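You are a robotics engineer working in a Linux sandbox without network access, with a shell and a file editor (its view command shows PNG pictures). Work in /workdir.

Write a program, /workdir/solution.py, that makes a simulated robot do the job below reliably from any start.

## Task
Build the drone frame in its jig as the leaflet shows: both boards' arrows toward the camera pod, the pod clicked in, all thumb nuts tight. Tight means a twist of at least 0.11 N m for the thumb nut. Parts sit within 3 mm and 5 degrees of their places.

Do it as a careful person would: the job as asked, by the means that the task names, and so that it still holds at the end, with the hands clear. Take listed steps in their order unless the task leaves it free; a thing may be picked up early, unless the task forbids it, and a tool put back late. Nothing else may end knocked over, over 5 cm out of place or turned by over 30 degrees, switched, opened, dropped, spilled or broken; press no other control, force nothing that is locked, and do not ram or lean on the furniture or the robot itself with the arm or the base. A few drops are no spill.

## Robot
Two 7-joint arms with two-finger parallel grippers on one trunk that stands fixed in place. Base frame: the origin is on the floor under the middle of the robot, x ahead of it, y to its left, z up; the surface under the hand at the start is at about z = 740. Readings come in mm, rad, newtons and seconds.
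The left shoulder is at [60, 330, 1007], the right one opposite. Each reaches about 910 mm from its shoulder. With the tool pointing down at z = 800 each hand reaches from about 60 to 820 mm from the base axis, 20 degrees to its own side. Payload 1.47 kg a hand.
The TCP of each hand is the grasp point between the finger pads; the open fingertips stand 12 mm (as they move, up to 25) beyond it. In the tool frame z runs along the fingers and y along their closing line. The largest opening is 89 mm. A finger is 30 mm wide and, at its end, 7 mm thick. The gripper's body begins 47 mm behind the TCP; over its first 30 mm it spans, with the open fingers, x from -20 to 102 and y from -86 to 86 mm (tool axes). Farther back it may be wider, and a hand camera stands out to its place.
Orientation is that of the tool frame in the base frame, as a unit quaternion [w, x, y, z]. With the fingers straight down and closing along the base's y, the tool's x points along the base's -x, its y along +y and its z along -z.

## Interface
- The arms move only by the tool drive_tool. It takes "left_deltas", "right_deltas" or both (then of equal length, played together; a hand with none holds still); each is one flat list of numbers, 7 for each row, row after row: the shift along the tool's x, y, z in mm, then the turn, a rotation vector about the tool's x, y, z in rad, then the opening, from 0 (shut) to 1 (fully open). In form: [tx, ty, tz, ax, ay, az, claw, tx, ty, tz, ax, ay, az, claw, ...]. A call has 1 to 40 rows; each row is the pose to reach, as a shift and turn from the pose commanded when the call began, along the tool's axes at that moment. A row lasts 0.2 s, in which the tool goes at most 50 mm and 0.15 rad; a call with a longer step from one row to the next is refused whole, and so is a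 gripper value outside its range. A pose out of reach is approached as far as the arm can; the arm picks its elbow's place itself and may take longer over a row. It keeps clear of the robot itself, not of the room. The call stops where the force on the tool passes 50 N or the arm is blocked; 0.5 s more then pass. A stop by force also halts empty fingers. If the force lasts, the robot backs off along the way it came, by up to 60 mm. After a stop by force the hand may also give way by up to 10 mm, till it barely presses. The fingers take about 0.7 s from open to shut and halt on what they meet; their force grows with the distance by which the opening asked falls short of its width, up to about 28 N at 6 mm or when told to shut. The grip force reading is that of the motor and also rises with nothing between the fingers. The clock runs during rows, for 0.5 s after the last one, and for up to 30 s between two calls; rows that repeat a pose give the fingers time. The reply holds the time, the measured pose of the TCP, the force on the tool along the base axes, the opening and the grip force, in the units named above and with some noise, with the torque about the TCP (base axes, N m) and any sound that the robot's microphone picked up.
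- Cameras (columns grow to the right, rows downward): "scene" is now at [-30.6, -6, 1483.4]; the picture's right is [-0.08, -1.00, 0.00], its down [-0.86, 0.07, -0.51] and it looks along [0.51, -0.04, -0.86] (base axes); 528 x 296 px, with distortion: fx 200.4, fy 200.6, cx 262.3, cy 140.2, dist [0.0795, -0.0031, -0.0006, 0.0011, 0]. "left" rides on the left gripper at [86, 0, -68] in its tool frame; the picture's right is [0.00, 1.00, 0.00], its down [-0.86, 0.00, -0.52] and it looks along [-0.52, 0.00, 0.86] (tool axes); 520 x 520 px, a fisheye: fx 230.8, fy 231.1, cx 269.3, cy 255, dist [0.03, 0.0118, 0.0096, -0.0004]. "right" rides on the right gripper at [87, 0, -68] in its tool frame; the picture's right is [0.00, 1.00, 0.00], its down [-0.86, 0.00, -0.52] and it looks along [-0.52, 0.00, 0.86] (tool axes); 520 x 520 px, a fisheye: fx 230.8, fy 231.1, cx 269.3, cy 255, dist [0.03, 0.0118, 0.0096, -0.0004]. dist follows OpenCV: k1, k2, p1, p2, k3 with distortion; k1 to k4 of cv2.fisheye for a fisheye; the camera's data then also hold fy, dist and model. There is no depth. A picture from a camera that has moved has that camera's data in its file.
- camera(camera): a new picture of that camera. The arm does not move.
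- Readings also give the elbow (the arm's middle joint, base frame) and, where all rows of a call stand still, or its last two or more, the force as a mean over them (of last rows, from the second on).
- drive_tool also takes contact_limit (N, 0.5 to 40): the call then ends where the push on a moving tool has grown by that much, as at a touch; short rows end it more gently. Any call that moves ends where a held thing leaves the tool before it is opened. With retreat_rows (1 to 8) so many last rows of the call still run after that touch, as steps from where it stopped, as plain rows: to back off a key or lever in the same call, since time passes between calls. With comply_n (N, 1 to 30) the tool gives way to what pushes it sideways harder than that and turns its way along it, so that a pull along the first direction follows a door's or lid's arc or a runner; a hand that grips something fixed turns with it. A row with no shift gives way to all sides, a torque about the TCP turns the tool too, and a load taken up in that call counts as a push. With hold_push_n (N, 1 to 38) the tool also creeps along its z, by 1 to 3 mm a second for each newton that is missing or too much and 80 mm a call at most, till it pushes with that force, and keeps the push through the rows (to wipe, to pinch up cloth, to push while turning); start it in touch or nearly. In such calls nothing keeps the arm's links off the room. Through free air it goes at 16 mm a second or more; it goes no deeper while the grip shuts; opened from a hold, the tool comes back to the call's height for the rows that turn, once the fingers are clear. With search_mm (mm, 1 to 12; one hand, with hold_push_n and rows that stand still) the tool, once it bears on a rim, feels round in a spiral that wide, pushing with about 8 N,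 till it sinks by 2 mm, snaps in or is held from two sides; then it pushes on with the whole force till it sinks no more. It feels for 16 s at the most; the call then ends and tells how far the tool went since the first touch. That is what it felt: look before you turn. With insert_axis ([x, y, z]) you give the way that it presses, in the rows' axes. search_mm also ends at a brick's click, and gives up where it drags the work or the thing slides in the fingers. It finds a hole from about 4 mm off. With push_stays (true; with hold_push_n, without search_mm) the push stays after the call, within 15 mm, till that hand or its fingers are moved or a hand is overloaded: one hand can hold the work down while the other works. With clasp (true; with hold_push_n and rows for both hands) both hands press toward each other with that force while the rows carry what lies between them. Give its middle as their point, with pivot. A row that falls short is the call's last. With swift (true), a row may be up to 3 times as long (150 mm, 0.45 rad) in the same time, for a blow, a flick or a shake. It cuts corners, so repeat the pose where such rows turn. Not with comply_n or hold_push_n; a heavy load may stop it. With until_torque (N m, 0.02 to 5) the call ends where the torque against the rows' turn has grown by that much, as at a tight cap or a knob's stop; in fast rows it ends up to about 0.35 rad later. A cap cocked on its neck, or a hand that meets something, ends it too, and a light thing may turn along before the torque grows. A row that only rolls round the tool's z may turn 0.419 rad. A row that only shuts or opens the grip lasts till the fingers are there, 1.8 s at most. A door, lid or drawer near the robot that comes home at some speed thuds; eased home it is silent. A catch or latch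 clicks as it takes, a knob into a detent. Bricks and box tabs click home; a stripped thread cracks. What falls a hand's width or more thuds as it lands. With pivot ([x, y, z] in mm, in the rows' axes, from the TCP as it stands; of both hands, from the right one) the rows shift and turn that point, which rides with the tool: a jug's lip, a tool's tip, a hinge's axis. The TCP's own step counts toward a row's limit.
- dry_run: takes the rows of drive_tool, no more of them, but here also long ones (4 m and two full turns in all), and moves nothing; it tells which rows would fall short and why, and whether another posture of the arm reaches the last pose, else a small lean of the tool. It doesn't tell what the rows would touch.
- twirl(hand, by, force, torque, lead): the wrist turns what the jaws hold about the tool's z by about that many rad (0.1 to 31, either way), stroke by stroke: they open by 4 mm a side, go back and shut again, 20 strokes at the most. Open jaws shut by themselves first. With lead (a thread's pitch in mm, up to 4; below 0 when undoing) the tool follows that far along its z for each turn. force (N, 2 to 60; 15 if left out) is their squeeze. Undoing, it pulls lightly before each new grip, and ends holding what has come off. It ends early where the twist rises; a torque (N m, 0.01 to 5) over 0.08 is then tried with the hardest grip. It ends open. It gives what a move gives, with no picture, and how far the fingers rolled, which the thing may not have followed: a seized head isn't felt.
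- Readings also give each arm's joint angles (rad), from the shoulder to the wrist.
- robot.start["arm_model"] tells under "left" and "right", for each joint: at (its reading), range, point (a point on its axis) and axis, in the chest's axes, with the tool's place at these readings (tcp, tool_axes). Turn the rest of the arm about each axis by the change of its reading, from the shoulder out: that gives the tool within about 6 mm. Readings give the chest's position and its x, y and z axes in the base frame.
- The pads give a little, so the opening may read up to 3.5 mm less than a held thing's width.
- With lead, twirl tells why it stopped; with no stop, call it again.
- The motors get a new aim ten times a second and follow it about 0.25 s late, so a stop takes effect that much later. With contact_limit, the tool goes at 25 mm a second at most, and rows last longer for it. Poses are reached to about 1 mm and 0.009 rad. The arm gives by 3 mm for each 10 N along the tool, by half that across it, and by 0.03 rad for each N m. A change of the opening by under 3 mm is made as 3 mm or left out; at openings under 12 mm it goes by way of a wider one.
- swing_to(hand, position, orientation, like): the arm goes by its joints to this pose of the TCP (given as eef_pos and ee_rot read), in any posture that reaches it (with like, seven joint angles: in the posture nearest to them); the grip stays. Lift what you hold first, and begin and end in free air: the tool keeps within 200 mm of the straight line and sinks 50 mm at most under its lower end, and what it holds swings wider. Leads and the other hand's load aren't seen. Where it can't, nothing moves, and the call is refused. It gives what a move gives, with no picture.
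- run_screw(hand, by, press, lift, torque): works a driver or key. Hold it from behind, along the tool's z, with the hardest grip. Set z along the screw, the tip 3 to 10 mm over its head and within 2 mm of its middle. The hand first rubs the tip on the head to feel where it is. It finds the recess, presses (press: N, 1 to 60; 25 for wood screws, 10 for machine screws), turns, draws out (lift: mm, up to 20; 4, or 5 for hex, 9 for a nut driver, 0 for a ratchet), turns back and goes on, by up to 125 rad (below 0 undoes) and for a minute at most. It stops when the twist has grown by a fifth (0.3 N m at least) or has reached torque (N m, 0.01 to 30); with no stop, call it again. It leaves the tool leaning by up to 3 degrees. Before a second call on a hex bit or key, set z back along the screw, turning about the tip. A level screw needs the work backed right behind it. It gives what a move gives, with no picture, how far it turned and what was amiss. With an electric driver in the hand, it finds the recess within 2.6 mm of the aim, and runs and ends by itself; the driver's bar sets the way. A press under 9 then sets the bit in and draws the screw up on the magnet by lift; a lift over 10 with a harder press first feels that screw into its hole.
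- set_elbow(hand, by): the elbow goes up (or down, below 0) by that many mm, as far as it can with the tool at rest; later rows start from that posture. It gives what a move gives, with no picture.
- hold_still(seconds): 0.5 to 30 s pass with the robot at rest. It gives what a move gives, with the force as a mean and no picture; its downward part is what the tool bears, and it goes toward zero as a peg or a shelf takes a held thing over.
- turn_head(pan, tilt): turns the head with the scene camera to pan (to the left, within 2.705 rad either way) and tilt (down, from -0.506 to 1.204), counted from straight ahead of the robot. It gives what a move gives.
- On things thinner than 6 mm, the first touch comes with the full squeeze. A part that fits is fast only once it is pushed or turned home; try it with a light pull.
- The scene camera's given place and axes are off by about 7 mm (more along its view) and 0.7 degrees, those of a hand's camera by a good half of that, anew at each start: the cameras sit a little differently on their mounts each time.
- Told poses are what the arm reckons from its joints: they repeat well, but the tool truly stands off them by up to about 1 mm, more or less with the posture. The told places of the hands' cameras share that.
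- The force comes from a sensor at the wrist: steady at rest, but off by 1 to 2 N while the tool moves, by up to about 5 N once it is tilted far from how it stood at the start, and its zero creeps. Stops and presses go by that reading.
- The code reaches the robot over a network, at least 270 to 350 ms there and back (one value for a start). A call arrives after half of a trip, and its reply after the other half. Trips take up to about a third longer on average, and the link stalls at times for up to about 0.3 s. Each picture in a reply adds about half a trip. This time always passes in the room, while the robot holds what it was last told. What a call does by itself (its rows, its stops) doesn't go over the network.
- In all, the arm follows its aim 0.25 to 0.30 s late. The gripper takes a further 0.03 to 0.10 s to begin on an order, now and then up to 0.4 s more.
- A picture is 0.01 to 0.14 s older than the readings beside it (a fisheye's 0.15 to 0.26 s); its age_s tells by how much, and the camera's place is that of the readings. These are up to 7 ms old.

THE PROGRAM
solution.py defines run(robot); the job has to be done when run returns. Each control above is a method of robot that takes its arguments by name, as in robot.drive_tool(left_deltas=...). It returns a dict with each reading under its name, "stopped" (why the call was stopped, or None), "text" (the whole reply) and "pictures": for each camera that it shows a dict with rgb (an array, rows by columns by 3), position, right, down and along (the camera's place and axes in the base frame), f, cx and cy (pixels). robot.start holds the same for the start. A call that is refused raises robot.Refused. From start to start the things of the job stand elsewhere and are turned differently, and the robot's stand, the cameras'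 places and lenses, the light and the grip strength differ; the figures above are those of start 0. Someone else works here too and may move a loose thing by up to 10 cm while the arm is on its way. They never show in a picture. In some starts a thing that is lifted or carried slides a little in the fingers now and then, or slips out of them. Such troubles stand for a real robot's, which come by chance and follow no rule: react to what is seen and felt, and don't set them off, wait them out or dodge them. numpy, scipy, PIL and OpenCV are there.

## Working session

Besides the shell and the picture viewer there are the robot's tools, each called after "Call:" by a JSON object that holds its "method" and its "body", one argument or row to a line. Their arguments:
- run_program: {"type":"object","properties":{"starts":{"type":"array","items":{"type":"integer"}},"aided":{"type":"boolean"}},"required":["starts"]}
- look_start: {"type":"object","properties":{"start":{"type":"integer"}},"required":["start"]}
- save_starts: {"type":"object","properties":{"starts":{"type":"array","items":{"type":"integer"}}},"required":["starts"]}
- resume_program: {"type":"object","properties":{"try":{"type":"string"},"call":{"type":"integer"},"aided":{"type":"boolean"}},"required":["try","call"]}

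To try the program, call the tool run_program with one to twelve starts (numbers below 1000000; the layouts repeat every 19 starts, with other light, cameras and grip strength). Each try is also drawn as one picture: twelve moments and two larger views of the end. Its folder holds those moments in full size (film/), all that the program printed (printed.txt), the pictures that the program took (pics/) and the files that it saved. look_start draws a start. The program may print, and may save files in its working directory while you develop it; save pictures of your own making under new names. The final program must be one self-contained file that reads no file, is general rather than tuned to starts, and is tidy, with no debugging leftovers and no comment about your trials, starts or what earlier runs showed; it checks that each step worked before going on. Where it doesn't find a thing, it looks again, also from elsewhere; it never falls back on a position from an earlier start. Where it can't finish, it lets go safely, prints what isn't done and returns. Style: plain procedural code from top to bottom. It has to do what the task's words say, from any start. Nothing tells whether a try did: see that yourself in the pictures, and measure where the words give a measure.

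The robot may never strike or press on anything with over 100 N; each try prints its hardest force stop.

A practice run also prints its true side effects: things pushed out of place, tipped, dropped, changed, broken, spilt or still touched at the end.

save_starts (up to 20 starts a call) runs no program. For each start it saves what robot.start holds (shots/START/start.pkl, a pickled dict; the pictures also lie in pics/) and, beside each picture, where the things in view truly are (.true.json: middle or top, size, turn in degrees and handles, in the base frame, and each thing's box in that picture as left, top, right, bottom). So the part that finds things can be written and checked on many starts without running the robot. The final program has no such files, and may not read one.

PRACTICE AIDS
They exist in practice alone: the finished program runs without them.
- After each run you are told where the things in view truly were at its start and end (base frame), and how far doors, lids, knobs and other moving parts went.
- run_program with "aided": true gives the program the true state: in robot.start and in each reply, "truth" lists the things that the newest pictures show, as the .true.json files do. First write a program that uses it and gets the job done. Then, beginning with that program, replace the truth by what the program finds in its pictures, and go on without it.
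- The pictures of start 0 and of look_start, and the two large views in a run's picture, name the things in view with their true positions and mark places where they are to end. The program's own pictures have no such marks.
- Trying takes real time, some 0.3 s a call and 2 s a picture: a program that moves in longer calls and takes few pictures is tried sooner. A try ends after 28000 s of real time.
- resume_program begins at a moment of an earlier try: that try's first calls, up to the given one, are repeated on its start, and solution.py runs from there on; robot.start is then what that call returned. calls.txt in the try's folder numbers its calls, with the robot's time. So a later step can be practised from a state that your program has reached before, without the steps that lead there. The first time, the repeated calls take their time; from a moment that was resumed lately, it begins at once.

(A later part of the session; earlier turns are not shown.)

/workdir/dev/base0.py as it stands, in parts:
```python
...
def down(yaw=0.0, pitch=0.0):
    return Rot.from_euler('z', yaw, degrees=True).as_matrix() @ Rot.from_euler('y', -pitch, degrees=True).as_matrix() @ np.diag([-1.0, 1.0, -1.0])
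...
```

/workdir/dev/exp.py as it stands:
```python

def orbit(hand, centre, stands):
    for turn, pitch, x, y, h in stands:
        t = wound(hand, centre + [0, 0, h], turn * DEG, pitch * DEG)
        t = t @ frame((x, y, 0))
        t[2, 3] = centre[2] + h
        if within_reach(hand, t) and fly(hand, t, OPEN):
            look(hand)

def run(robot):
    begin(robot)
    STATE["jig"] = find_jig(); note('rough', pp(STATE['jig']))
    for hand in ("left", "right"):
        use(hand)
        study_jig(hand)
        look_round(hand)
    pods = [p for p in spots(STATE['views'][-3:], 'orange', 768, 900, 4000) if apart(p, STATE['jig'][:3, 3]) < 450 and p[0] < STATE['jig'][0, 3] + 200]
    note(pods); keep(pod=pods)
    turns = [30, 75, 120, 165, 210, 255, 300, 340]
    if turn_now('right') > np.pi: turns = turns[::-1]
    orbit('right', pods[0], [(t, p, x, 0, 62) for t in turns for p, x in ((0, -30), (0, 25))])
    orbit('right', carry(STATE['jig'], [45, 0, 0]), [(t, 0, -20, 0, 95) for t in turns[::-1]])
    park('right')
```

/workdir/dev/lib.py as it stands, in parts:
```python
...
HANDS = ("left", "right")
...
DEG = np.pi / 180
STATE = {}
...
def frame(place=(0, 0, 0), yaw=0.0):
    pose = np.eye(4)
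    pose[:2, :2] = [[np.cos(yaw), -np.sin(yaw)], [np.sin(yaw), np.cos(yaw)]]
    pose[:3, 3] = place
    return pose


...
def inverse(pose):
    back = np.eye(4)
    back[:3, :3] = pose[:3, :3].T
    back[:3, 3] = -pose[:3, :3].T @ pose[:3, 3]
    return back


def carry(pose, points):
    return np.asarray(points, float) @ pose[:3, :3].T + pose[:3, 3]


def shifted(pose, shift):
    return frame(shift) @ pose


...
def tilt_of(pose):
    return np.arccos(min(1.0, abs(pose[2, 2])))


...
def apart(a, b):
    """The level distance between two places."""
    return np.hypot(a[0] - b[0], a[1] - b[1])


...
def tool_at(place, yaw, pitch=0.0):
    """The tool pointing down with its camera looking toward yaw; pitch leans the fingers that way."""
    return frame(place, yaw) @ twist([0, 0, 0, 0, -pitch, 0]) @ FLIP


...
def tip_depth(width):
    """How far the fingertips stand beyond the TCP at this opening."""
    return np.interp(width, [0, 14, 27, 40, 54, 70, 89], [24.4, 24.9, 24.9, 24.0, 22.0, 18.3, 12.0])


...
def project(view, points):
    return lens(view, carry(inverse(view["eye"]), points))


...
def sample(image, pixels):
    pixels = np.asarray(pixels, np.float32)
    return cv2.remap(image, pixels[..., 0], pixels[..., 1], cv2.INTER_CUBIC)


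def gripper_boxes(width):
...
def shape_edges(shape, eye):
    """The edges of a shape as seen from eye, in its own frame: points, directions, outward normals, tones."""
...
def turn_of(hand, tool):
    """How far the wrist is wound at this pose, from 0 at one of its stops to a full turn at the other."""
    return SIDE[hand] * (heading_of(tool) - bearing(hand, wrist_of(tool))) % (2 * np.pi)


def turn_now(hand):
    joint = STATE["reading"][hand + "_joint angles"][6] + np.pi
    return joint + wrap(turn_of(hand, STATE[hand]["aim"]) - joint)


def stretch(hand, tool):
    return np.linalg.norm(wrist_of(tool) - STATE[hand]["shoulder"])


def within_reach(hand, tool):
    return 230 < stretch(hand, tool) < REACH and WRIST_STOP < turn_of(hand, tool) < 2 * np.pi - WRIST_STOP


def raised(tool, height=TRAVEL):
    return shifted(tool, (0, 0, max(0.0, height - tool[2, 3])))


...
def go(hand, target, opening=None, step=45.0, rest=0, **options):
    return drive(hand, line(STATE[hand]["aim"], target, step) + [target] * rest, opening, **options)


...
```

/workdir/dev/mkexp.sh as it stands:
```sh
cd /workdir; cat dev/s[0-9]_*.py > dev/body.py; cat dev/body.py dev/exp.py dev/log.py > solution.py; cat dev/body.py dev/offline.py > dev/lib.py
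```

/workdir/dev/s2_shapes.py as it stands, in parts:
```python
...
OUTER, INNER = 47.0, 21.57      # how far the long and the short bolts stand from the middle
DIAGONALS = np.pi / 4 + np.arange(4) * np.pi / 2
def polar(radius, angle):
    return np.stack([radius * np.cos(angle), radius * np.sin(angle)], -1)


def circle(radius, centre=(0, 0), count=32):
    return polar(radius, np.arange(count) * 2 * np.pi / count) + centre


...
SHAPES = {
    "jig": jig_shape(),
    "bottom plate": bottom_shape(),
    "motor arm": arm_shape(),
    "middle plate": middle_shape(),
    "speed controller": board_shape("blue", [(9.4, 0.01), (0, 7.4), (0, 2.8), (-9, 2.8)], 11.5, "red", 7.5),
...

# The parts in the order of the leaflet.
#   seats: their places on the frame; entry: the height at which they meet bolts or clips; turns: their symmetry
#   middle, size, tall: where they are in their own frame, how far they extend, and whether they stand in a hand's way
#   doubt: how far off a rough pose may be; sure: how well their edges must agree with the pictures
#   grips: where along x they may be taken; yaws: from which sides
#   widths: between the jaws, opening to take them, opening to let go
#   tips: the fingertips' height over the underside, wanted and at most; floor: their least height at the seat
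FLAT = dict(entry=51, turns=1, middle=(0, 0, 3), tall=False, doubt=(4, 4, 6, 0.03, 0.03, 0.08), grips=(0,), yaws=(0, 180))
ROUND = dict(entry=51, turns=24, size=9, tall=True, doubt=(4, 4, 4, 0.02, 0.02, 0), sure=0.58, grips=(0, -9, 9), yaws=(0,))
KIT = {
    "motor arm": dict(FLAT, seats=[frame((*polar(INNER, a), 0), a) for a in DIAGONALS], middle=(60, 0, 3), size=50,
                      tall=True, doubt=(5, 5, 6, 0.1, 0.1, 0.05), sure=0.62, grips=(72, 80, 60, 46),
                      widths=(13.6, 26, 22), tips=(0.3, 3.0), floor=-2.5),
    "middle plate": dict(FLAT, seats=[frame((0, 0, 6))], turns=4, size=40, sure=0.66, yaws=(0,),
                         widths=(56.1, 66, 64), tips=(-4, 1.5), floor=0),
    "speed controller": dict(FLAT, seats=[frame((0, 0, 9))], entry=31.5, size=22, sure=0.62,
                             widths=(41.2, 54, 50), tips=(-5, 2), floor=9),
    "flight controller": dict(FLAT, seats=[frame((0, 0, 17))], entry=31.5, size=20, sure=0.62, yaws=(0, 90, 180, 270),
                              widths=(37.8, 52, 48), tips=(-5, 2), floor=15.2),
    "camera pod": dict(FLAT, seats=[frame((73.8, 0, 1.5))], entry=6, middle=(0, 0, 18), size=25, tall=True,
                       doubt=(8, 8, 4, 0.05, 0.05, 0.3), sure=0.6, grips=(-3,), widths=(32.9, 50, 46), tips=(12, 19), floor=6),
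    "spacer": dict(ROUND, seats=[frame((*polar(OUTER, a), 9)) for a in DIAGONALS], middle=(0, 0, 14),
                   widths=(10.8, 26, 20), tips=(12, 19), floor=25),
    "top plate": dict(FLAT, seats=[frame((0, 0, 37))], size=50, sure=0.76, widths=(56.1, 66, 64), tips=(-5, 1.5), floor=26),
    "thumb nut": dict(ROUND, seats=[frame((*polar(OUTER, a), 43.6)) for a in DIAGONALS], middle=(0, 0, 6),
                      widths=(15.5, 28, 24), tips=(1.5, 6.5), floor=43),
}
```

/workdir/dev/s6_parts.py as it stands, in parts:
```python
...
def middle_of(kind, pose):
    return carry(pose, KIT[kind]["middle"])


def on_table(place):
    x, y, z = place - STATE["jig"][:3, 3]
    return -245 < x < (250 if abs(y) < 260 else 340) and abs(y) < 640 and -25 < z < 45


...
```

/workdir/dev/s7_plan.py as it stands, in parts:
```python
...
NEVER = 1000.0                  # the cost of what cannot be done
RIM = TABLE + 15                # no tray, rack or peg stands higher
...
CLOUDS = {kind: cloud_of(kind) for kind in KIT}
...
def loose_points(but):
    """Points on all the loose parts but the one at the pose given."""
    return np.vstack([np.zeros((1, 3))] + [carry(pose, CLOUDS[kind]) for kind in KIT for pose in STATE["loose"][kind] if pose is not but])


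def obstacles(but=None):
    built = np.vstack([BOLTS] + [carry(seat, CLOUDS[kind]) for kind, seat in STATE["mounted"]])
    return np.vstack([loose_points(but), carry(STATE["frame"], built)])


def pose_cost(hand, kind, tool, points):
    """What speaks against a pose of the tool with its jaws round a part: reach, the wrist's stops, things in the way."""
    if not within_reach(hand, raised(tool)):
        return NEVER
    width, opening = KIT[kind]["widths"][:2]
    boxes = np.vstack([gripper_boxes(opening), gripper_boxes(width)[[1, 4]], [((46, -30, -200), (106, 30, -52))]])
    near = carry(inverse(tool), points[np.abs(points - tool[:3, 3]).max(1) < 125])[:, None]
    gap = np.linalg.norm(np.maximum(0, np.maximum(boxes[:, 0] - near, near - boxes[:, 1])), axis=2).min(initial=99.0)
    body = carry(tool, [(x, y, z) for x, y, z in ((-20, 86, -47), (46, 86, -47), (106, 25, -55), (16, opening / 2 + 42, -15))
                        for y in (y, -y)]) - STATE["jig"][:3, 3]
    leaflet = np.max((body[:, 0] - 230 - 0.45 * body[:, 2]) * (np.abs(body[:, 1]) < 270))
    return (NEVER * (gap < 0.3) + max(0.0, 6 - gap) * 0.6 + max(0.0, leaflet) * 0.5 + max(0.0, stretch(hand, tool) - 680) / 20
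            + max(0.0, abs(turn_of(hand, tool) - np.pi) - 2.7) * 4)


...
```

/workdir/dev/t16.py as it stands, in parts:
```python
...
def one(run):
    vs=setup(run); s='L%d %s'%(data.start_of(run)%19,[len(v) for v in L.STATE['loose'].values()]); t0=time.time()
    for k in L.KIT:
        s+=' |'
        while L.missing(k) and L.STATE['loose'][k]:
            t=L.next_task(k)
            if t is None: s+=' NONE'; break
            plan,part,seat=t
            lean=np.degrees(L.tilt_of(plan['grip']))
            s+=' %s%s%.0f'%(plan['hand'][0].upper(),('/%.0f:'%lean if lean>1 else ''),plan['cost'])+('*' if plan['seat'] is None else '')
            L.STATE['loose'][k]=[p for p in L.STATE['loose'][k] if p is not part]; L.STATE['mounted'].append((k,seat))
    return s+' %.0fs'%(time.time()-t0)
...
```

```bash
cd /workdir/dev; python3 - <<'E'
s=open('s2_shapes.py').read()
i=s.index('# The parts in the order of the leaflet.')
s=s[:i]+'''# The parts in the order of the leaflet.
#   seats: their places on the frame; turns: their symmetry; entry: the height at which they meet bolts or clips;
#   floor: the fingertips' least height at the seat; middle, size: where they are in their own frame and how far they
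#   extend; tall: whether they stand in a hand's way; doubt: how far off a rough pose may be; sure: how well their
#   edges must agree with the pictures
FLAT = dict(turns=1, entry=51, middle=(0, 0, 3), tall=False, doubt=(4, 4, 6, 0.03, 0.03, 0.08), sure=0.62)
ROUND = dict(turns=24, entry=51, size=9, tall=True, doubt=(4, 4, 4, 0.02, 0.02, 0), sure=0.58)
KIT = {
    "motor arm": dict(FLAT, seats=[frame((*polar(INNER, a), 0), a) for a in DIAGONALS], floor=-2.5, middle=(60, 0, 3),
                      size=50, tall=True, doubt=(5, 5, 6, 0.1, 0.1, 0.05)),
    "middle plate": dict(FLAT, seats=[frame((0, 0, 6))], turns=4, floor=0, size=40, sure=0.66),
    "speed controller": dict(FLAT, seats=[frame((0, 0, 9))], entry=31.5, floor=9, size=22),
    "flight controller": dict(FLAT, seats=[frame((0, 0, 17))], entry=31.5, floor=17, size=20),
    "camera pod": dict(FLAT, seats=[frame((73.8, 0, 1.5))], entry=6, floor=6, middle=(0, 0, 18), size=25, tall=True,
                       doubt=(8, 8, 4, 0.05, 0.05, 0.3)),
    "spacer": dict(ROUND, seats=[frame((*polar(OUTER, a), 9)) for a in DIAGONALS], floor=25, middle=(0, 0, 14)),
    "top plate": dict(FLAT, seats=[frame((0, 0, 37))], floor=26, size=50, sure=0.76),
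    "thumb nut": dict(ROUND, seats=[frame((*polar(OUTER, a), 43.6)) for a in DIAGONALS], floor=43, middle=(0, 0, 6)),
}


def grips(places, yaws, tips, widths, steepest=21, firm=True):
    """Ways to take a part: at these places along its x, the first the best, from these sides and with several leans.

    tips is the fingertips' height over its underside, wanted and at most; widths are that of the part, and the openings
    to take it and to let it go. Only a firm grip will do for putting it on the frame.
    """
    return [{"x": x, "yaw": yaw * DEG, "lean": lean * DEG, "tips": tips, "widths": widths, "firm": firm,
             "cost": (lean / 11) ** 2 + abs(x - places[0]) / 8}
            for x in places for yaw in yaws for lean in (0, -6, 6, -11, 11, -16, 16, -21, 21) if abs(lean) <= steepest]


GRIPS = {
    "motor arm": (grips((72, 80, 60, 46), (0, 180), (0.3, 3), (13.6, 26, 22))
                  + grips((113.43,), range(0, 360, 30), (9, 15), (28.6, 44, 40), firm=False)),
    "middle plate": grips((0,), (0,), (-4, 1.5), (56.1, 66, 64)),
    "speed controller": grips((0,), (0, 180), (-5, 2), (41.2, 54, 50)),
    "flight controller": grips((0,), (0, 90, 180, 270), (-5, 2), (37.8, 52, 48)),
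    "camera pod": grips((-3,), (0, 180), (12, 19), (32.9, 50, 46)),
    "spacer": grips((0, -8, 8), (0,), (12, 19), (10.8, 26, 20)),
    "top plate": grips((0,), (0, 180), (-5, 1.5), (56.1, 66, 64)),
    "thumb nut": grips((0, -9, 9), (0,), (1.5, 6.5), (15.5, 28, 24), steepest=16),
}
'''
open('s2_shapes.py','w').write(s)
s=open('s6_parts.py').read().replace("-245 < x","-228 < x"); open('s6_parts.py','w').write(s)
s=open('s7_plan.py').read()
i=s.index('def pose_cost')
s=s[:i]+'''def pose_cost(hand, tool, widths, points):
    """What speaks against a pose of the tool with its jaws round a part: reach, the wrist's stops, things in the way."""
    if not within_reach(hand, raised(tool)):
        return NEVER
    boxes = np.vstack([gripper_boxes(widths[1]), gripper_boxes(widths[0])[[1, 4]], [((46, -30, -200), (106, 30, -52))]])
    near = carry(inverse(tool), points[np.abs(points - tool[:3, 3]).max(1) < 125])[:, None]
    gap = np.linalg.norm(np.maximum(0, np.maximum(boxes[:, 0] - near, near - boxes[:, 1])), axis=2).min(initial=99.0)
    body = np.array([(-20, 86, -47), (46, 86, -47), (106, 25, -55), (16, widths[1] / 2 + 42, -15)])
    body = carry(tool, np.vstack([body, body * [1, -1, 1]])) - STATE["jig"][:3, 3]
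    leaflet = np.max((body[:, 0] - 230 - 0.45 * body[:, 2]) * (np.abs(body[:, 1]) < 270))
    return (NEVER * (gap < 0.3) + 0.6 * max(0.0, 6 - gap) + 0.5 * max(0.0, leaflet) + (tilt_of(tool) / 0.3) ** 2
            + max(0.0, stretch(hand, tool) - 680) / 20 + 4 * max(0.0, abs(turn_of(hand, tool) - np.pi) - 2.7))


def lowest_tip(tool, width):
    return carry(tool, [(x, y, tip_depth(width)) for x in (-15, 15) for y in (-width / 2 - 7, width / 2 + 7)])[:, 2].min()


def floor_under(part, place):
    """The height of the table, a tray or the jig's plate under a part at place, whichever it may lie on."""
    jig = STATE["jig"]
    if np.abs(carry(inverse(jig), place)[:2]).max() < 120:
        return jig[2, 3] - 2.5
    underside = carry(part, carry(inverse(part), place) * [1, 1, 0])[2]
    return jig[2, 3] - (12.5 if underside < jig[2, 3] - 9.5 else 7.0)


def grasp_pose(part, grip):
    """The tool's pose for a grip, raised as far as the fingertips need to clear the floor, or the rims if they can."""
    tips, width = grip["tips"], grip["widths"][0]
    tool = part @ tool_at((grip["x"], 0, tips[0] + 10 * abs(grip["lean"])), grip["yaw"], grip["lean"]) @ frame((0, 0, -tip_depth(width)))
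    floor = RIM if tips[1] > 16 else floor_under(part, carry(tool, (0, 0, 24)))
    return shifted(tool, (0, 0, max(0.0, floor + 0.7 - lowest_tip(tool, width))))


def tip_height(tool, part, grip):
    """How far above a part's underside the fingertips end where they hold it."""
    reach = 13 if grip["tips"][1] < 4 else 0
    return carry(inverse(part) @ tool, [(x, 0, tip_depth(grip["widths"][0])) for x in (-reach, reach)])[:, 2].min()


def clutter_map(view, kind, part):
    """How sharply the picture changes at each pixel, without the part's own edges."""
    slopes = np.gradient(cv2.GaussianBlur(view["rgb"], (0, 0), 1.0), axis=(0, 1))
    clutter = np.clip(np.hypot(*slopes).max(2) - 2.0, 0, 6).astype(np.float32)
    for pixel in project(view, carry(part, shape_edges(SHAPES[kind], carry(inverse(part), view["eye"][:3, 3]))[0])):
        cv2.circle(clutter, tuple(np.round(pixel).astype(int).tolist()), 4, 0, -1)
    return clutter


def clutter_cost(tool, widths, maps):
    """How many edges, of rims and the like, the pictures show where the fingertips come down and shut."""
    if not maps or lowest_tip(tool, widths[0]) > RIM:
        return 0.0
    xs, ys = np.meshgrid(np.arange(-17, 18, 2.0), np.arange(widths[0] / 2 + 2, widths[1] / 2 + 10, 1.5))
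    points = carry(tool, np.stack([np.r_[xs, xs], np.r_[ys, -ys], np.full((2 * len(xs), 18), tip_depth(widths[0]))], -1))
    points[..., 2] = RIM - 3
    return 5 * np.mean([sample(clutter, project(view, points)).mean() for view, clutter in maps])


def alike(kind, pose):
    """The poses in which a part lies just as it does in this one."""
    return [pose @ frame(yaw=2 * np.pi * k / KIT[kind]["turns"]) for k in range(KIT[kind]["turns"])]


def grasps(kind, part, views=()):
    """All ways to take a loose part, the cheapest first."""
    points, maps, found = obstacles(part), [(view, clutter_map(view, kind, part)) for view in views], []
    for hand in HANDS:
        for grip in GRIPS[kind]:
            ways = []
            for pose in alike(kind, part):
                tool = grasp_pose(pose, grip)
                cost = grip["cost"] + pose_cost(hand, tool, grip["widths"], points) + 0.7 * STATE[hand]["parked"]
                if cost < NEVER:
                    cost += clutter_cost(tool, grip["widths"], maps) + 0.1 * abs(turn_of(hand, tool) - turn_now(hand))
                    cost += 3 * max(0.0, tip_height(tool, pose, grip) - grip["tips"][1] + 1) + (tool[2, 1] / 0.08) ** 2
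                    cost += 5 * sum(apart(tool[:3, 3], other[:3, 3]) < 6 and abs(tool[:3, 1] @ other[:3, 1]) > 0.95
                                    for other in STATE["failed"])
                    ways.append({"kind": kind, "hand": hand, "grip": grip, "part": pose, "tool": tool, "cost": cost,
                                 "held": inverse(tool) @ pose})
            found += sorted(ways, key=lambda way: way["cost"])[:1]
    return sorted(found, key=lambda way: way["cost"])


def release_pose(plan, target):
    """The tool's pose with the held part at target, or as much above it as the fingertips need."""
    tool = target @ inverse(plan["held"])
    floor = target[2, 3] if plan["seat"] is None else STATE["frame"][2, 3] + KIT[plan["kind"]]["floor"]
    return shifted(tool, (0, 0, max(0.0, floor + 0.7 - lowest_tip(tool, plan["grip"]["widths"][0]))))


def cheapest(ways, target, seat, points):
    """The plan made of the way to take a part that brings it to target most easily, or None."""
    best = None
    for way in ways:
        if (best is None or way["cost"] < best["cost"]) and (seat is None or way["grip"]["firm"]):
            for pose in alike(way["kind"], target):
                plan = dict(way, seat=seat, target=inverse(STATE["frame"]) @ pose)
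                plan["cost"] += pose_cost(way["hand"], release_pose(plan, pose), way["grip"]["widths"], points)
                if plan["cost"] < (best["cost"] if best else NEVER):
                    best = plan
    return best


def blocked(kind, target, part):
    """Whether another loose part lies where this one would come down."""
    points = loose_points(part)
    points = points[np.abs(points - middle_of(kind, target)).max(1) < 100]
    return bool(len(points)) and np.linalg.norm(carry(target, CLOUDS[kind])[:, None, :2] - points[:, :2], axis=2).min() < 5


def resting_places(kind, part):
    """Free poses that both hands reach, to put a part down at: on the jig's plate or on the table before it."""
    small = KIT[kind]["size"] < 30
    places = [(-86, 0, -2.5)] * small + [(-172, 0, -12.5), (-172, 45, -12.5), (-172, -45, -12.5)] + [(86, 0, -2.5)] * small
    yaws = (0,) if KIT[kind]["turns"] > 1 else (0, 45, 90, 135, 180, 225, 270, 315) if small else (75, 90, 105, 255, 270, 285)
    poses = [frame(STATE["jig"][:3, 3] + place, yaw * DEG) @ frame(np.multiply(KIT[kind]["middle"], (-1, -1, 0)))
             for place in places for yaw in yaws]
    return [pose for pose in poses if not blocked(kind, pose, part)][:len(yaws) + 1]


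def plan_for(kind, part, seat, views=()):
    """How to bring a loose part to a seat: at once, or by way of a resting place if that is much easier. Or None."""
    ways, points, target = grasps(kind, part, views), obstacles(part), STATE["frame"] @ seat
    if not ways or blocked(kind, target, part):
        return None
    best = cheapest(ways, target, seat, points)
    for place in resting_places(kind, part):
        if best is None or best["cost"] > ways[0]["cost"] + 8:
            first, second = cheapest(ways, place, None, points), cheapest(grasps(kind, place), target, seat, points)
            if first and second and (best is None or first["cost"] + second["cost"] + 8 < best["cost"]):
                best = dict(first, cost=first["cost"] + second["cost"] + 8)
    return best


def next_task(kind):
    """The plan, loose part and free seat to do next: the hardest seat, with the part that suits it best. Or None."""
    tasks = []
    for seat in KIT[kind]["seats"]:
        if not any(seat is taken for _, taken in STATE["mounted"]):
            options = [(plan_for(kind, part, seat), part, seat) for part in STATE["loose"][kind]]
            tasks += sorted([task for task in options if task[0]], key=lambda task: task[0]["cost"])[:1]
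    return max(tasks, key=lambda task: task[0]["cost"], default=None)
'''
open('s7_plan.py','w').write(s)
s=open('t16.py').read().replace("lean=np.degrees(L.tilt_of(plan['grip']))","lean=abs(np.degrees(plan['grip']['lean']))").replace("+('*' if plan['seat'] is None else '')","+('*' if plan['seat'] is None else '')+('' if plan['grip']['firm'] else 'm')")
open('t16.py','w').write(s)
E
sh mkexp.sh; cd /workdir/dev; OMP_NUM_THREADS=1 OPENBLAS_NUM_THREADS=1 python3 t16.py
```

```text
L0 [4, 1, 1, 1, 1, 4, 1, 4] | R1 L0 L1 L6 | L3 | R/6:4 | L3 | R0 | R2 L2 R1 R1 | L0 | L0 L0 R0 R0 26s
L1 [4, 1, 1, 1, 1, 4, 1, 3] | R0 R/11:3 L0 L0 | L3 | R3 | R3 | R0 | R2 R2 R1 R1 | L0 | R0 R0 R0 17s
L2 [4, 1, 1, 1, 1, 4, 1, 4] | R1 L0 L0 L1 | L3 | R3 | R3 | R0 | R2 R2 R1 R1 | L0 | L0 R0 R0 R0 20s
L3 [4, 1, 1, 1, 1, 4, 1, 4] | R/6:2 L0 L1 L3 | L3 | R3 | R3 | R0 | R2 R2 R1 R1 | L0 | R0 R0 R0 R0 22s
L4 [4, 1, 1, 1, 1, 4, 1, 4] | L2 L0 L1 L1 | R3 | R3 | R3 | R0 | R2 R2 R1 R/6:1 | L0 | L0 L0 R0 L0 21s
L5 [4, 1, 1, 1, 1, 4, 1, 4] | L8*m L/16:6 L/6:3 NONE | R3 | R3 | R3 | R0 | R2 R2 R/11:6 R/16:13 | L0 | R0 R0 R0 R0 16s
L6 [4, 1, 1, 1, 1, 4, 1, 3] | L0 L0 L1 L/6:2 | L3 | R3 | R3 | R0 | R2 R2 R1 R/6:1 | L0 | L0 R0 R0 18s
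L7 [4, 1, 1, 1, 1, 4, 1, 4] | L1 L0 L1 L/6:1 | R3 | R/6:3 | L3 | R0 | R2 R2 R1 R1 | L0 | R0 L0 R0 R0 19s
L8 [4, 1, 1, 1, 1, 4, 1, 4] | L1 L1 L1 L2 | L3 | R3 | L3 | R0 | R2 R2 R1 R1 | L0 | L0 R0 L0 L0 20s
L9 [4, 1, 1, 1, 1, 4, 1, 4] | L/11:2 L/6:1 L1 L/6:4 | L3 | R3 | R3 | R0 | R2 R2 R1 R1 | L0 | L0 R0 R0 R0 17s
L10 [4, 1, 1, 1, 1, 4, 1, 4] | L/6:1 L/6:1 L1 L/16:11 | L3 | L3 | L/6:3 | L0 | R/16:5 R/6:3 R/11:4 R/11:4 | L0 | L0 L/6:1 L/6:2 R0 20s
L11 [4, 1, 1, 1, 1, 4, 1, 4] | L/11:3 L/6:1 L/6:4 L/6:10*m | R3 | R/6:4 | R3 | R0 | R2 R2 R1 R/11:4 | L0 | L0 R0 R0 R0 22s
L12 [4, 1, 1, 1, 1, 4, 1, 4] | L1 L0 L1 L1 | L3 | R3 | L3 | R0 | R2 R2 R1 R1 | L0 | R0 R0 R0 R0 20s
L13 [4, 1, 1, 1, 1, 4, 1, 4] | L0 L0 L1 L4 | L3 | R3 | L3 | R/11:2 | R/6:3 R2 R/6:1 R/11:8 | L0 | L0 L0 R0 L0 21s
L14 [4, 1, 1, 1, 1, 4, 1, 4] | L0 R0 L/6:1 L1 | R3 | R3 | R3 | R0 | R2 R2 R1 R/6:1 | L0 | L0 R0 R0 R10 20s
L15 [4, 1, 1, 1, 1, 4, 1, 4] | L/11:5 L/16:5 L0 L2 | L3 | R3 | R3 | R0 | R2 R2 R1 R/6:2 | L0 | R0 R0 R0 R0 21s
L16 [4, 1, 1, 1, 1, 4, 1, 4] | L1 L0 L1 L1 | R3 | R3 | R3 | R0 | R2 R2 R1 R1 | L0 | L0 L0 R0 R0 23s
L17 [4, 1, 1, 1, 1, 4, 1, 3] | L1 L0 L0 L/6:9*m | R3 | R3 | R3 | R0 | R2 R2 R1 R/6:1 | L0 | R0 R0 R0 23s
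L18 [4, 1, 1, 1, 1, 4, 1, 4] | L/11:3 L1 L1 L/6:9*m | L3 | R3 | R3 | R/6:1 | R/6:2 R/6:3 R/6:2 R/11:6 | L0 | L/6:1 R0 R0 R0 23s
```

```bash
cd /workdir; ls -la . dev; cat dev/mkexp.sh; cat dev/s1_head.py dev/s2_shapes.py
```

```text
.:
total 100
drwxr-xr-x  8 agent agent  4096 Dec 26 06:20 .
drwxr-xr-x 22 root  root   4096 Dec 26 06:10 ..
drwxr-xr-x  2 agent agent  4096 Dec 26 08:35 dev
drwxr-xr-x  2 agent agent  4096 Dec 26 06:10 pics
drwxr-xr-x 33 agent agent  4096 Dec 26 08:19 runs
drwxr-xr-x 21 agent agent  4096 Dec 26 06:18 shots
-rw-r--r--  1 agent agent 58151 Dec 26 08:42 solution.py
drwxr-xr-x  3 agent agent  4096 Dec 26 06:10 start0
drwxr-xr-x  2 agent agent  4096 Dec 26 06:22 tmp
-rw-r--r--  1 agent agent   582 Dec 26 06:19 tools_montage.py
-rw-r--r--  1 agent agent   486 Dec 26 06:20 tools_truth.py

dev:
total 360
drwxr-xr-x 2 agent agent  4096 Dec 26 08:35 .
drwxr-xr-x 8 agent agent  4096 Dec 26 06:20 ..
-rw-r--r-- 1 agent agent  1730 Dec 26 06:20 base0.py
-rw-r--r-- 1 agent agent 55102 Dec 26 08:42 body.py
-rw-r--r-- 1 agent agent  2801 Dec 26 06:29 cal0.py
-rw-r--r-- 1 agent agent   224 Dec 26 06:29 cal_left0.npy
-rw-r--r-- 1 agent agent   224 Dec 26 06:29 cal_right0.npy
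-rw-r--r-- 1 agent agent  1764 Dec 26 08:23 data.py
-rw-r--r-- 1 agent agent   983 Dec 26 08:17 exp.py
-rw-r--r-- 1 agent agent   522 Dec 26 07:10 exp_base.py
-rw-r--r-- 1 agent agent  5513 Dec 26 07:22 exp_common.py
-rw-r--r-- 1 agent agent  1649 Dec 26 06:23 geo.py
-rw-r--r-- 1 agent agent   633 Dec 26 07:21 lg.py
-rw-r--r-- 1 agent agent 55418 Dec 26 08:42 lib.py
-rw-r--r-- 1 agent agent  2066 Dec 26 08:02 log.py
-rw-r--r-- 1 agent agent  1123 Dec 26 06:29 m0.py
-rw-r--r-- 1 agent agent   145 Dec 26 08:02 mkexp.sh
-rw-r--r-- 1 agent agent   316 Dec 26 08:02 offline.py
-rw-r--r-- 1 agent agent 21413 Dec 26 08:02 old_lib.py
-rw-r--r-- 1 agent agent  2856 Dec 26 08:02 old_s4_motion.py
-rwxr-xr-x 1 agent agent   280 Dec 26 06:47 pr.sh
-rw-r--r-- 1 agent agent  2102 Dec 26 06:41 s1_head.py
-rw-r--r-- 1 agent agent  9261 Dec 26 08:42 s2_shapes.py
-rw-r--r-- 1 agent agent 10882 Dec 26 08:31 s3_vision.py
-rw-r--r-- 1 agent agent  8735 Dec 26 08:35 s4_motion.py
-rw-r--r-- 1 agent agent  5300 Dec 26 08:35 s5_jig.py
-rw-r--r-- 1 agent agent  9319 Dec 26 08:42 s6_parts.py
-rw-r--r-- 1 agent agent  9503 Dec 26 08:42 s7_plan.py
-rw-r--r-- 1 agent agent  2039 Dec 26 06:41 t1.py
-rw-r--r-- 1 agent agent  1222 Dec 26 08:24 t10.py
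-rw-r--r-- 1 agent agent  1071 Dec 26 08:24 t11.py
-rw-r--r-- 1 agent agent  1910 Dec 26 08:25 t12.py
-rw-r--r-- 1 agent agent   678 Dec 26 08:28 t13.py
-rw-r--r-- 1 agent agent   859 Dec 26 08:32 t14.py
-rw-r--r-- 1 agent agent   990 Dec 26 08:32 t15.py
-rw-r--r-- 1 agent agent  1256 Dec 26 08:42 t16.py
-rw-r--r-- 1 agent agent  2262 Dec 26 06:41 t2.py
-rw-r--r-- 1 agent agent   337 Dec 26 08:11 t3.py
-rw-r--r-- 1 agent agent  1793 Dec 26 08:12 t4.py
-rw-r--r-- 1 agent agent   916 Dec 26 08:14 t5.py
-rw-r--r-- 1 agent agent  1471 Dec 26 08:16 t6.py
-rw-r--r-- 1 agent agent   931 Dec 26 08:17 t7.py
-rw-r--r-- 1 agent agent  4564 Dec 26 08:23 t8.py
-rw-r--r-- 1 agent agent   494 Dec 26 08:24 t9.py
-rw-r--r-- 1 agent agent   871 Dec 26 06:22 view.py
-rw-r--r-- 1 agent agent  1254 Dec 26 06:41 viz.py
cd /workdir; cat dev/s[0-9]_*.py > dev/body.py; cat dev/body.py dev/exp.py dev/log.py > solution.py; cat dev/body.py dev/offline.py > dev/lib.py
"""Builds the drone frame in its jig, in the order of the leaflet.

Lengths are mm, angles rad, poses 4 x 4 matrices in the base frame. A part's own frame has its
origin on its underside, z up; the jig's has its origin in the middle of the bottom plate's top
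face, with x toward the pod.
"""
import cv2
import numpy as np
from scipy import ndimage
from scipy.optimize import least_squares
from scipy.spatial.transform import Rotation

HANDS = ("left", "right")
SIDE = {"left": 1.0, "right": -1.0}
DEG = np.pi / 180

STATE = {}


# ---------------------------------------------------------------- poses

def frame(place=(0, 0, 0), yaw=0.0):
    pose = np.eye(4)
    pose[:2, :2] = [[np.cos(yaw), -np.sin(yaw)], [np.sin(yaw), np.cos(yaw)]]
    pose[:3, 3] = place
    return pose


def twist(step):
    """The pose made by a shift and a rotation vector, given as six numbers."""
    pose = frame(step[:3])
    pose[:3, :3] = Rotation.from_rotvec(np.array(step[3:6], float)).as_matrix()
    return pose


def untwist(pose):
    return np.r_[pose[:3, 3], Rotation.from_matrix(pose[:3, :3]).as_rotvec()]


def inverse(pose):
    back = np.eye(4)
    back[:3, :3] = pose[:3, :3].T
    back[:3, 3] = -pose[:3, :3].T @ pose[:3, 3]
    return back


def carry(pose, points):
    return np.asarray(points, float) @ pose[:3, :3].T + pose[:3, 3]


def shifted(pose, shift):
    return frame(shift) @ pose


def yaw_of(pose):
    return np.arctan2(pose[1, 0], pose[0, 0])


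def tilt_of(pose):
    return np.arccos(min(1.0, abs(pose[2, 2])))


def wrap(angle):
    return (angle + np.pi) % (2 * np.pi) - np.pi


def unit(vectors):
    vectors = np.asarray(vectors, float)
    return vectors / (np.linalg.norm(vectors, axis=-1, keepdims=True) + 1e-12)


def apart(a, b):
    """The level distance between two places."""
    return np.hypot(a[0] - b[0], a[1] - b[1])


FLIP = np.diag([-1.0, 1.0, -1.0, 1.0])


def tool_at(place, yaw, pitch=0.0):
    """The tool pointing down with its camera looking toward yaw; pitch leans the fingers that way."""
    return frame(place, yaw) @ twist([0, 0, 0, 0, -pitch, 0]) @ FLIP


# ---------------------------------------------------------------- shapes of the kit

# What an edge is told by: either of two weightings of red, green and blue that give more inside than outside.
LIGHT, DARK, YELLOW = (0.33, 0.33, 0.33), (-0.33, -0.33, -0.33), (0.5, 0.5, -1.0)
TONES = {
    "any": [LIGHT, DARK], "dark": [DARK] * 2, "light": [LIGHT] * 2, "yellow": [YELLOW] * 2, "gold": [YELLOW, LIGHT],
    "blue": [(-1.0, 0.0, 1.0)] * 2, "orange": [(1.0, -0.3, -0.7)] * 2, "purple": [(0.4, -1.0, 0.6)] * 2,
    "red": [(1.0, -0.6, -0.4)] * 2,
}
OUTER, INNER = 47.0, 21.57      # how far the long and the short bolts stand from the middle
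DIAGONALS = np.pi / 4 + np.arange(4) * np.pi / 2


def polar(radius, angle):
    return np.stack([radius * np.cos(angle), radius * np.sin(angle)], -1)


def circle(radius, centre=(0, 0), count=32):
    return polar(radius, np.arange(count) * 2 * np.pi / count) + centre


def box(x0, x1, y0, y1):
    return np.array([[x0, y0], [x1, y0], [x1, y1], [x0, y1]], float)


def mirrored(half):
    """The closed outline whose half at y > 0 is given from front to rear."""
    half = np.array(half, float)
    return np.vstack([half, half[::-1] * [1, -1]])


def at_height(points, z):
    return np.c_[points, np.full(len(points), float(z))]


def turned(points, angle):
    return carry(frame(yaw=angle), at_height(points, 0))[:, :2]


def rim(outline, z, tone, depth=0.0, step=2.0, margin=0.0):
    """Points along a level outline (anticlockwise) that tops a wall of this depth."""
    ends = np.roll(outline, -1, 0)
    lengths = np.linalg.norm(ends - outline, axis=1)
    total = np.r_[0, np.cumsum(lengths)]
    count = max(10, int(total[-1] / step))
    along = (np.arange(count) + 0.5) * total[-1] / count
    side = np.searchsorted(total, along) - 1
    keep = (along - total[side] >= margin) & (total[side + 1] - along >= margin)
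    along, side = along[keep], side[keep]
    way = unit(ends - outline)[side]
    points = outline[side] + way * (along - total[side])[:, None]
    return {"point": at_height(points, z), "way": at_height(way, 0), "depth": depth, "tone": tone}


def drum(radius, z0, z1, centre=(0, 0)):
    return np.vstack([at_height(circle(radius, centre), z) for z in (z0, z1)])


def brick(x0, x1, y0, y1, z0, z1):
    return np.vstack([at_height(box(x0, x1, y0, y1), z) for z in (z0, z1)])


def lobe(angle, start, end):
    """The outline of the ear of a plate round a long bolt, between two points on its flanks."""
    arc = polar(9.0, np.linspace(-np.pi / 2, np.pi / 2, 13)) + [OUTER, 0]
    return turned(np.vstack([[start, -9], arc, [end, 9]]), angle)


def corner(x, y, radius, start):
    return polar(radius, start + np.linspace(0, np.pi / 2, 5)) + [x, y]


def jig_shape():
    pads = [rim(turned(box(120, 150, -15, 15), a), 0, "blue", step=3, margin=2) for a in DIAGONALS]
    return {"rims": pads, "solids": []}


def bottom_shape():
    half = np.vstack([corner(103, 16, 5, 0), lobe(DIAGONALS[0], 38.7, 26.4), lobe(DIAGONALS[1], 26.4, 38.7),
                      corner(-75, 16, 5, np.pi / 2)])
    outline = rim(mirrored(half), 0, "any", depth=3.0)
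    free = (outline["point"][:, 0] > -53) & (outline["point"][:, 0] < 57)
    outline.update(point=outline["point"][free], way=outline["way"][free])
    clips = [brick(47.1, 50.2, -8, 8, 1.7, 3.1), brick(103.6, 106.7, -8.8, 8.8, 1.8, 4.5),
             brick(58.1, 91.9, 18.15, 21.2, 2.6, 5.5), brick(58.1, 91.9, -21.2, -18.15, 2.6, 5.5)]
    return {"rims": [outline], "solids": [(clip, "orange") for clip in clips]}


def arm_shape():
    """The origin lies at the inner hole, x runs out to the motor."""
    outline = rim(mirrored([(104, 6.4), (50, 6.6), (35, 7.5), (-4, 7.5), (-10.8, 0.01)]), 6, "any", depth=6.0, step=1.5)
    free = outline["point"][:, 0] < 98
    outline.update(point=outline["point"][free], way=outline["way"][free])
    holes = [rim(circle(1.75), 6, "any", step=1), rim(circle(2.25, (OUTER - INNER, 0)), 6, "any", step=1)]
    return {"rims": [outline] + holes, "solids": [(drum(14.3, 13, 22.5, (113.43, 0)), "red")]}


def middle_shape():
    outline = np.vstack([lobe(a, 26.4, 26.4) for a in DIAGONALS])
    holes = [rim(circle(size, polar(radius, a)), 3, "any", step=1) for a in DIAGONALS for size, radius in ((2.25, OUTER), (1.75, INNER))]
    return {"rims": [rim(outline, 3, "any", depth=3.0)] + holes, "solids": []}


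def top_shape():
    half = np.vstack([lobe(DIAGONALS[0], 33.4, 26.4), lobe(DIAGONALS[1], 26.4, 38.7), corner(-74, 15, 6, np.pi / 2)])
    holes = [rim(circle(2.25, polar(OUTER, a)), 3, "any", step=1) for a in DIAGONALS]
    return {"rims": [rim(mirrored(half), 3, "any", depth=3.0)] + holes, "solids": []}


def board_shape(ring_tone, arrow, chip, chip_tone, z):
    rims = [rim(mirrored(arrow), z, "light", step=1.2, margin=0.8), rim(box(-chip, chip, -chip, chip), z, chip_tone, margin=1)]
    rims += [rim(circle(1.85, polar(INNER, a)), 8, "dark", step=0.9) for a in DIAGONALS]
    return {"rims": rims, "solids": [(drum(3.6, 5, 8, polar(INNER, a)), ring_tone) for a in DIAGONALS]}


def pod_shape():
    half = np.array([(-27.8, 17.5, 3.5), (-28.1, 17.6, 10.6), (-5.7, 18.3, 2.9), (20.3, 17.1, 1.7), (25.3, 14.7, 2.2),
                     (28.9, 8.3, 1.4), (19.9, 17.3, 9), (27.8, 11.9, 3.9), (29.3, 7.3, 4.8), (-24.4, 14.8, 24.9),
                     (-20, 16.2, 28.3), (6.3, 12.2, 41.4), (13.6, 16.2, 32.4), (15.5, 12.5, 33.3), (9.8, 17.7, 31.8),
                     (-26.2, 13.3, 22.4), (7.3, 10.6, 42)])
    return {"rims": [], "solids": [(np.vstack([half, half * [1, -1, 1]]), "orange")]}


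SHAPES = {
    "jig": jig_shape(),
    "bottom plate": bottom_shape(),
    "motor arm": arm_shape(),
    "middle plate": middle_shape(),
    "speed controller": board_shape("blue", [(9.4, 0.01), (0, 7.4), (0, 2.8), (-9, 2.8)], 11.5, "red", 7.5),
    "flight controller": board_shape("yellow", [(7, 0.01), (0, 5.7), (0, 2.1), (-6.8, 2.1)], 7.5, "dark", 6.5),
    "camera pod": pod_shape(),
    "spacer": {"rims": [rim(circle(2.3), 28, "dark", step=1)],
               "solids": [(drum(4.85, 0, 28), "purple"), (drum(5.25, 8, 20), "purple")]},
    "top plate": top_shape(),
    "thumb nut": {"rims": [rim(circle(2.0), 10.5, "dark", step=1)], "solids": [(drum(7.75, 1.5, 10.5), "gold")]},
}


# The parts in the order of the leaflet.
#   seats: their places on the frame; turns: their symmetry; entry: the height at which they meet bolts or clips;
#   floor: the fingertips' least height at the seat; middle, size: where they are in their own frame and how far they
#   extend; tall: whether they stand in a hand's way; doubt: how far off a rough pose may be; sure: how well their
#   edges must agree with the pictures
FLAT = dict(turns=1, entry=51, middle=(0, 0, 3), tall=False, doubt=(4, 4, 6, 0.03, 0.03, 0.08), sure=0.62)
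ROUND = dict(turns=24, entry=51, size=9, tall=True, doubt=(4, 4, 4, 0.02, 0.02, 0), sure=0.58)
KIT = {
    "motor arm": dict(FLAT, seats=[frame((*polar(INNER, a), 0), a) for a in DIAGONALS], floor=-2.5, middle=(60, 0, 3),
                      size=50, tall=True, doubt=(5, 5, 6, 0.1, 0.1, 0.05)),
    "middle plate": dict(FLAT, seats=[frame((0, 0, 6))], turns=4, floor=0, size=40, sure=0.66),
    "speed controller": dict(FLAT, seats=[frame((0, 0, 9))], entry=31.5, floor=9, size=22),
    "flight controller": dict(FLAT, seats=[frame((0, 0, 17))], entry=31.5, floor=17, size=20),
    "camera pod": dict(FLAT, seats=[frame((73.8, 0, 1.5))], entry=6, floor=6, middle=(0, 0, 18), size=25, tall=True,
                       doubt=(8, 8, 4, 0.05, 0.05, 0.3)),
    "spacer": dict(ROUND, seats=[frame((*polar(OUTER, a), 9)) for a in DIAGONALS], floor=25, middle=(0, 0, 14)),
    "top plate": dict(FLAT, seats=[frame((0, 0, 37))], floor=26, size=50, sure=0.76),
    "thumb nut": dict(ROUND, seats=[frame((*polar(OUTER, a), 43.6)) for a in DIAGONALS], floor=43, middle=(0, 0, 6)),
}


def grips(places, yaws, tips, widths, steepest=21, firm=True):
    """Ways to take a part: at these places along its x, the first the best, from these sides and with several leans.

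    tips is the fingertips' height over its underside, wanted and at most; widths are that of the part, and the openings
    to take it and to let it go. Only a firm grip will do for putting it on the frame.
    """
    return [{"x": x, "yaw": yaw * DEG, "lean": lean * DEG, "tips": tips, "widths": widths, "firm": firm,
             "cost": (lean / 11) ** 2 + abs(x - places[0]) / 8}
            for x in places for yaw in yaws for lean in (0, -6, 6, -11, 11, -16, 16, -21, 21) if abs(lean) <= steepest]


GRIPS = {
    "motor arm": (grips((72, 80, 60, 46), (0, 180), (0.3, 3), (13.6, 26, 22))
                  + grips((113.43,), range(0, 360, 30), (9, 15), (28.6, 44, 40), firm=False)),
    "middle plate": grips((0,), (0,), (-4, 1.5), (56.1, 66, 64)),
    "speed controller": grips((0,), (0, 180), (-5, 2), (41.2, 54, 50)),
    "flight controller": grips((0,), (0, 90, 180, 270), (-5, 2), (37.8, 52, 48)),
    "camera pod": grips((-3,), (0, 180), (12, 19), (32.9, 50, 46)),
    "spacer": grips((0, -8, 8), (0,), (12, 19), (10.8, 26, 20)),
    "top plate": grips((0,), (0, 180), (-5, 1.5), (56.1, 66, 64)),
    "thumb nut": grips((0, -9, 9), (0,), (1.5, 6.5), (15.5, 28, 24), steepest=16),
}
```

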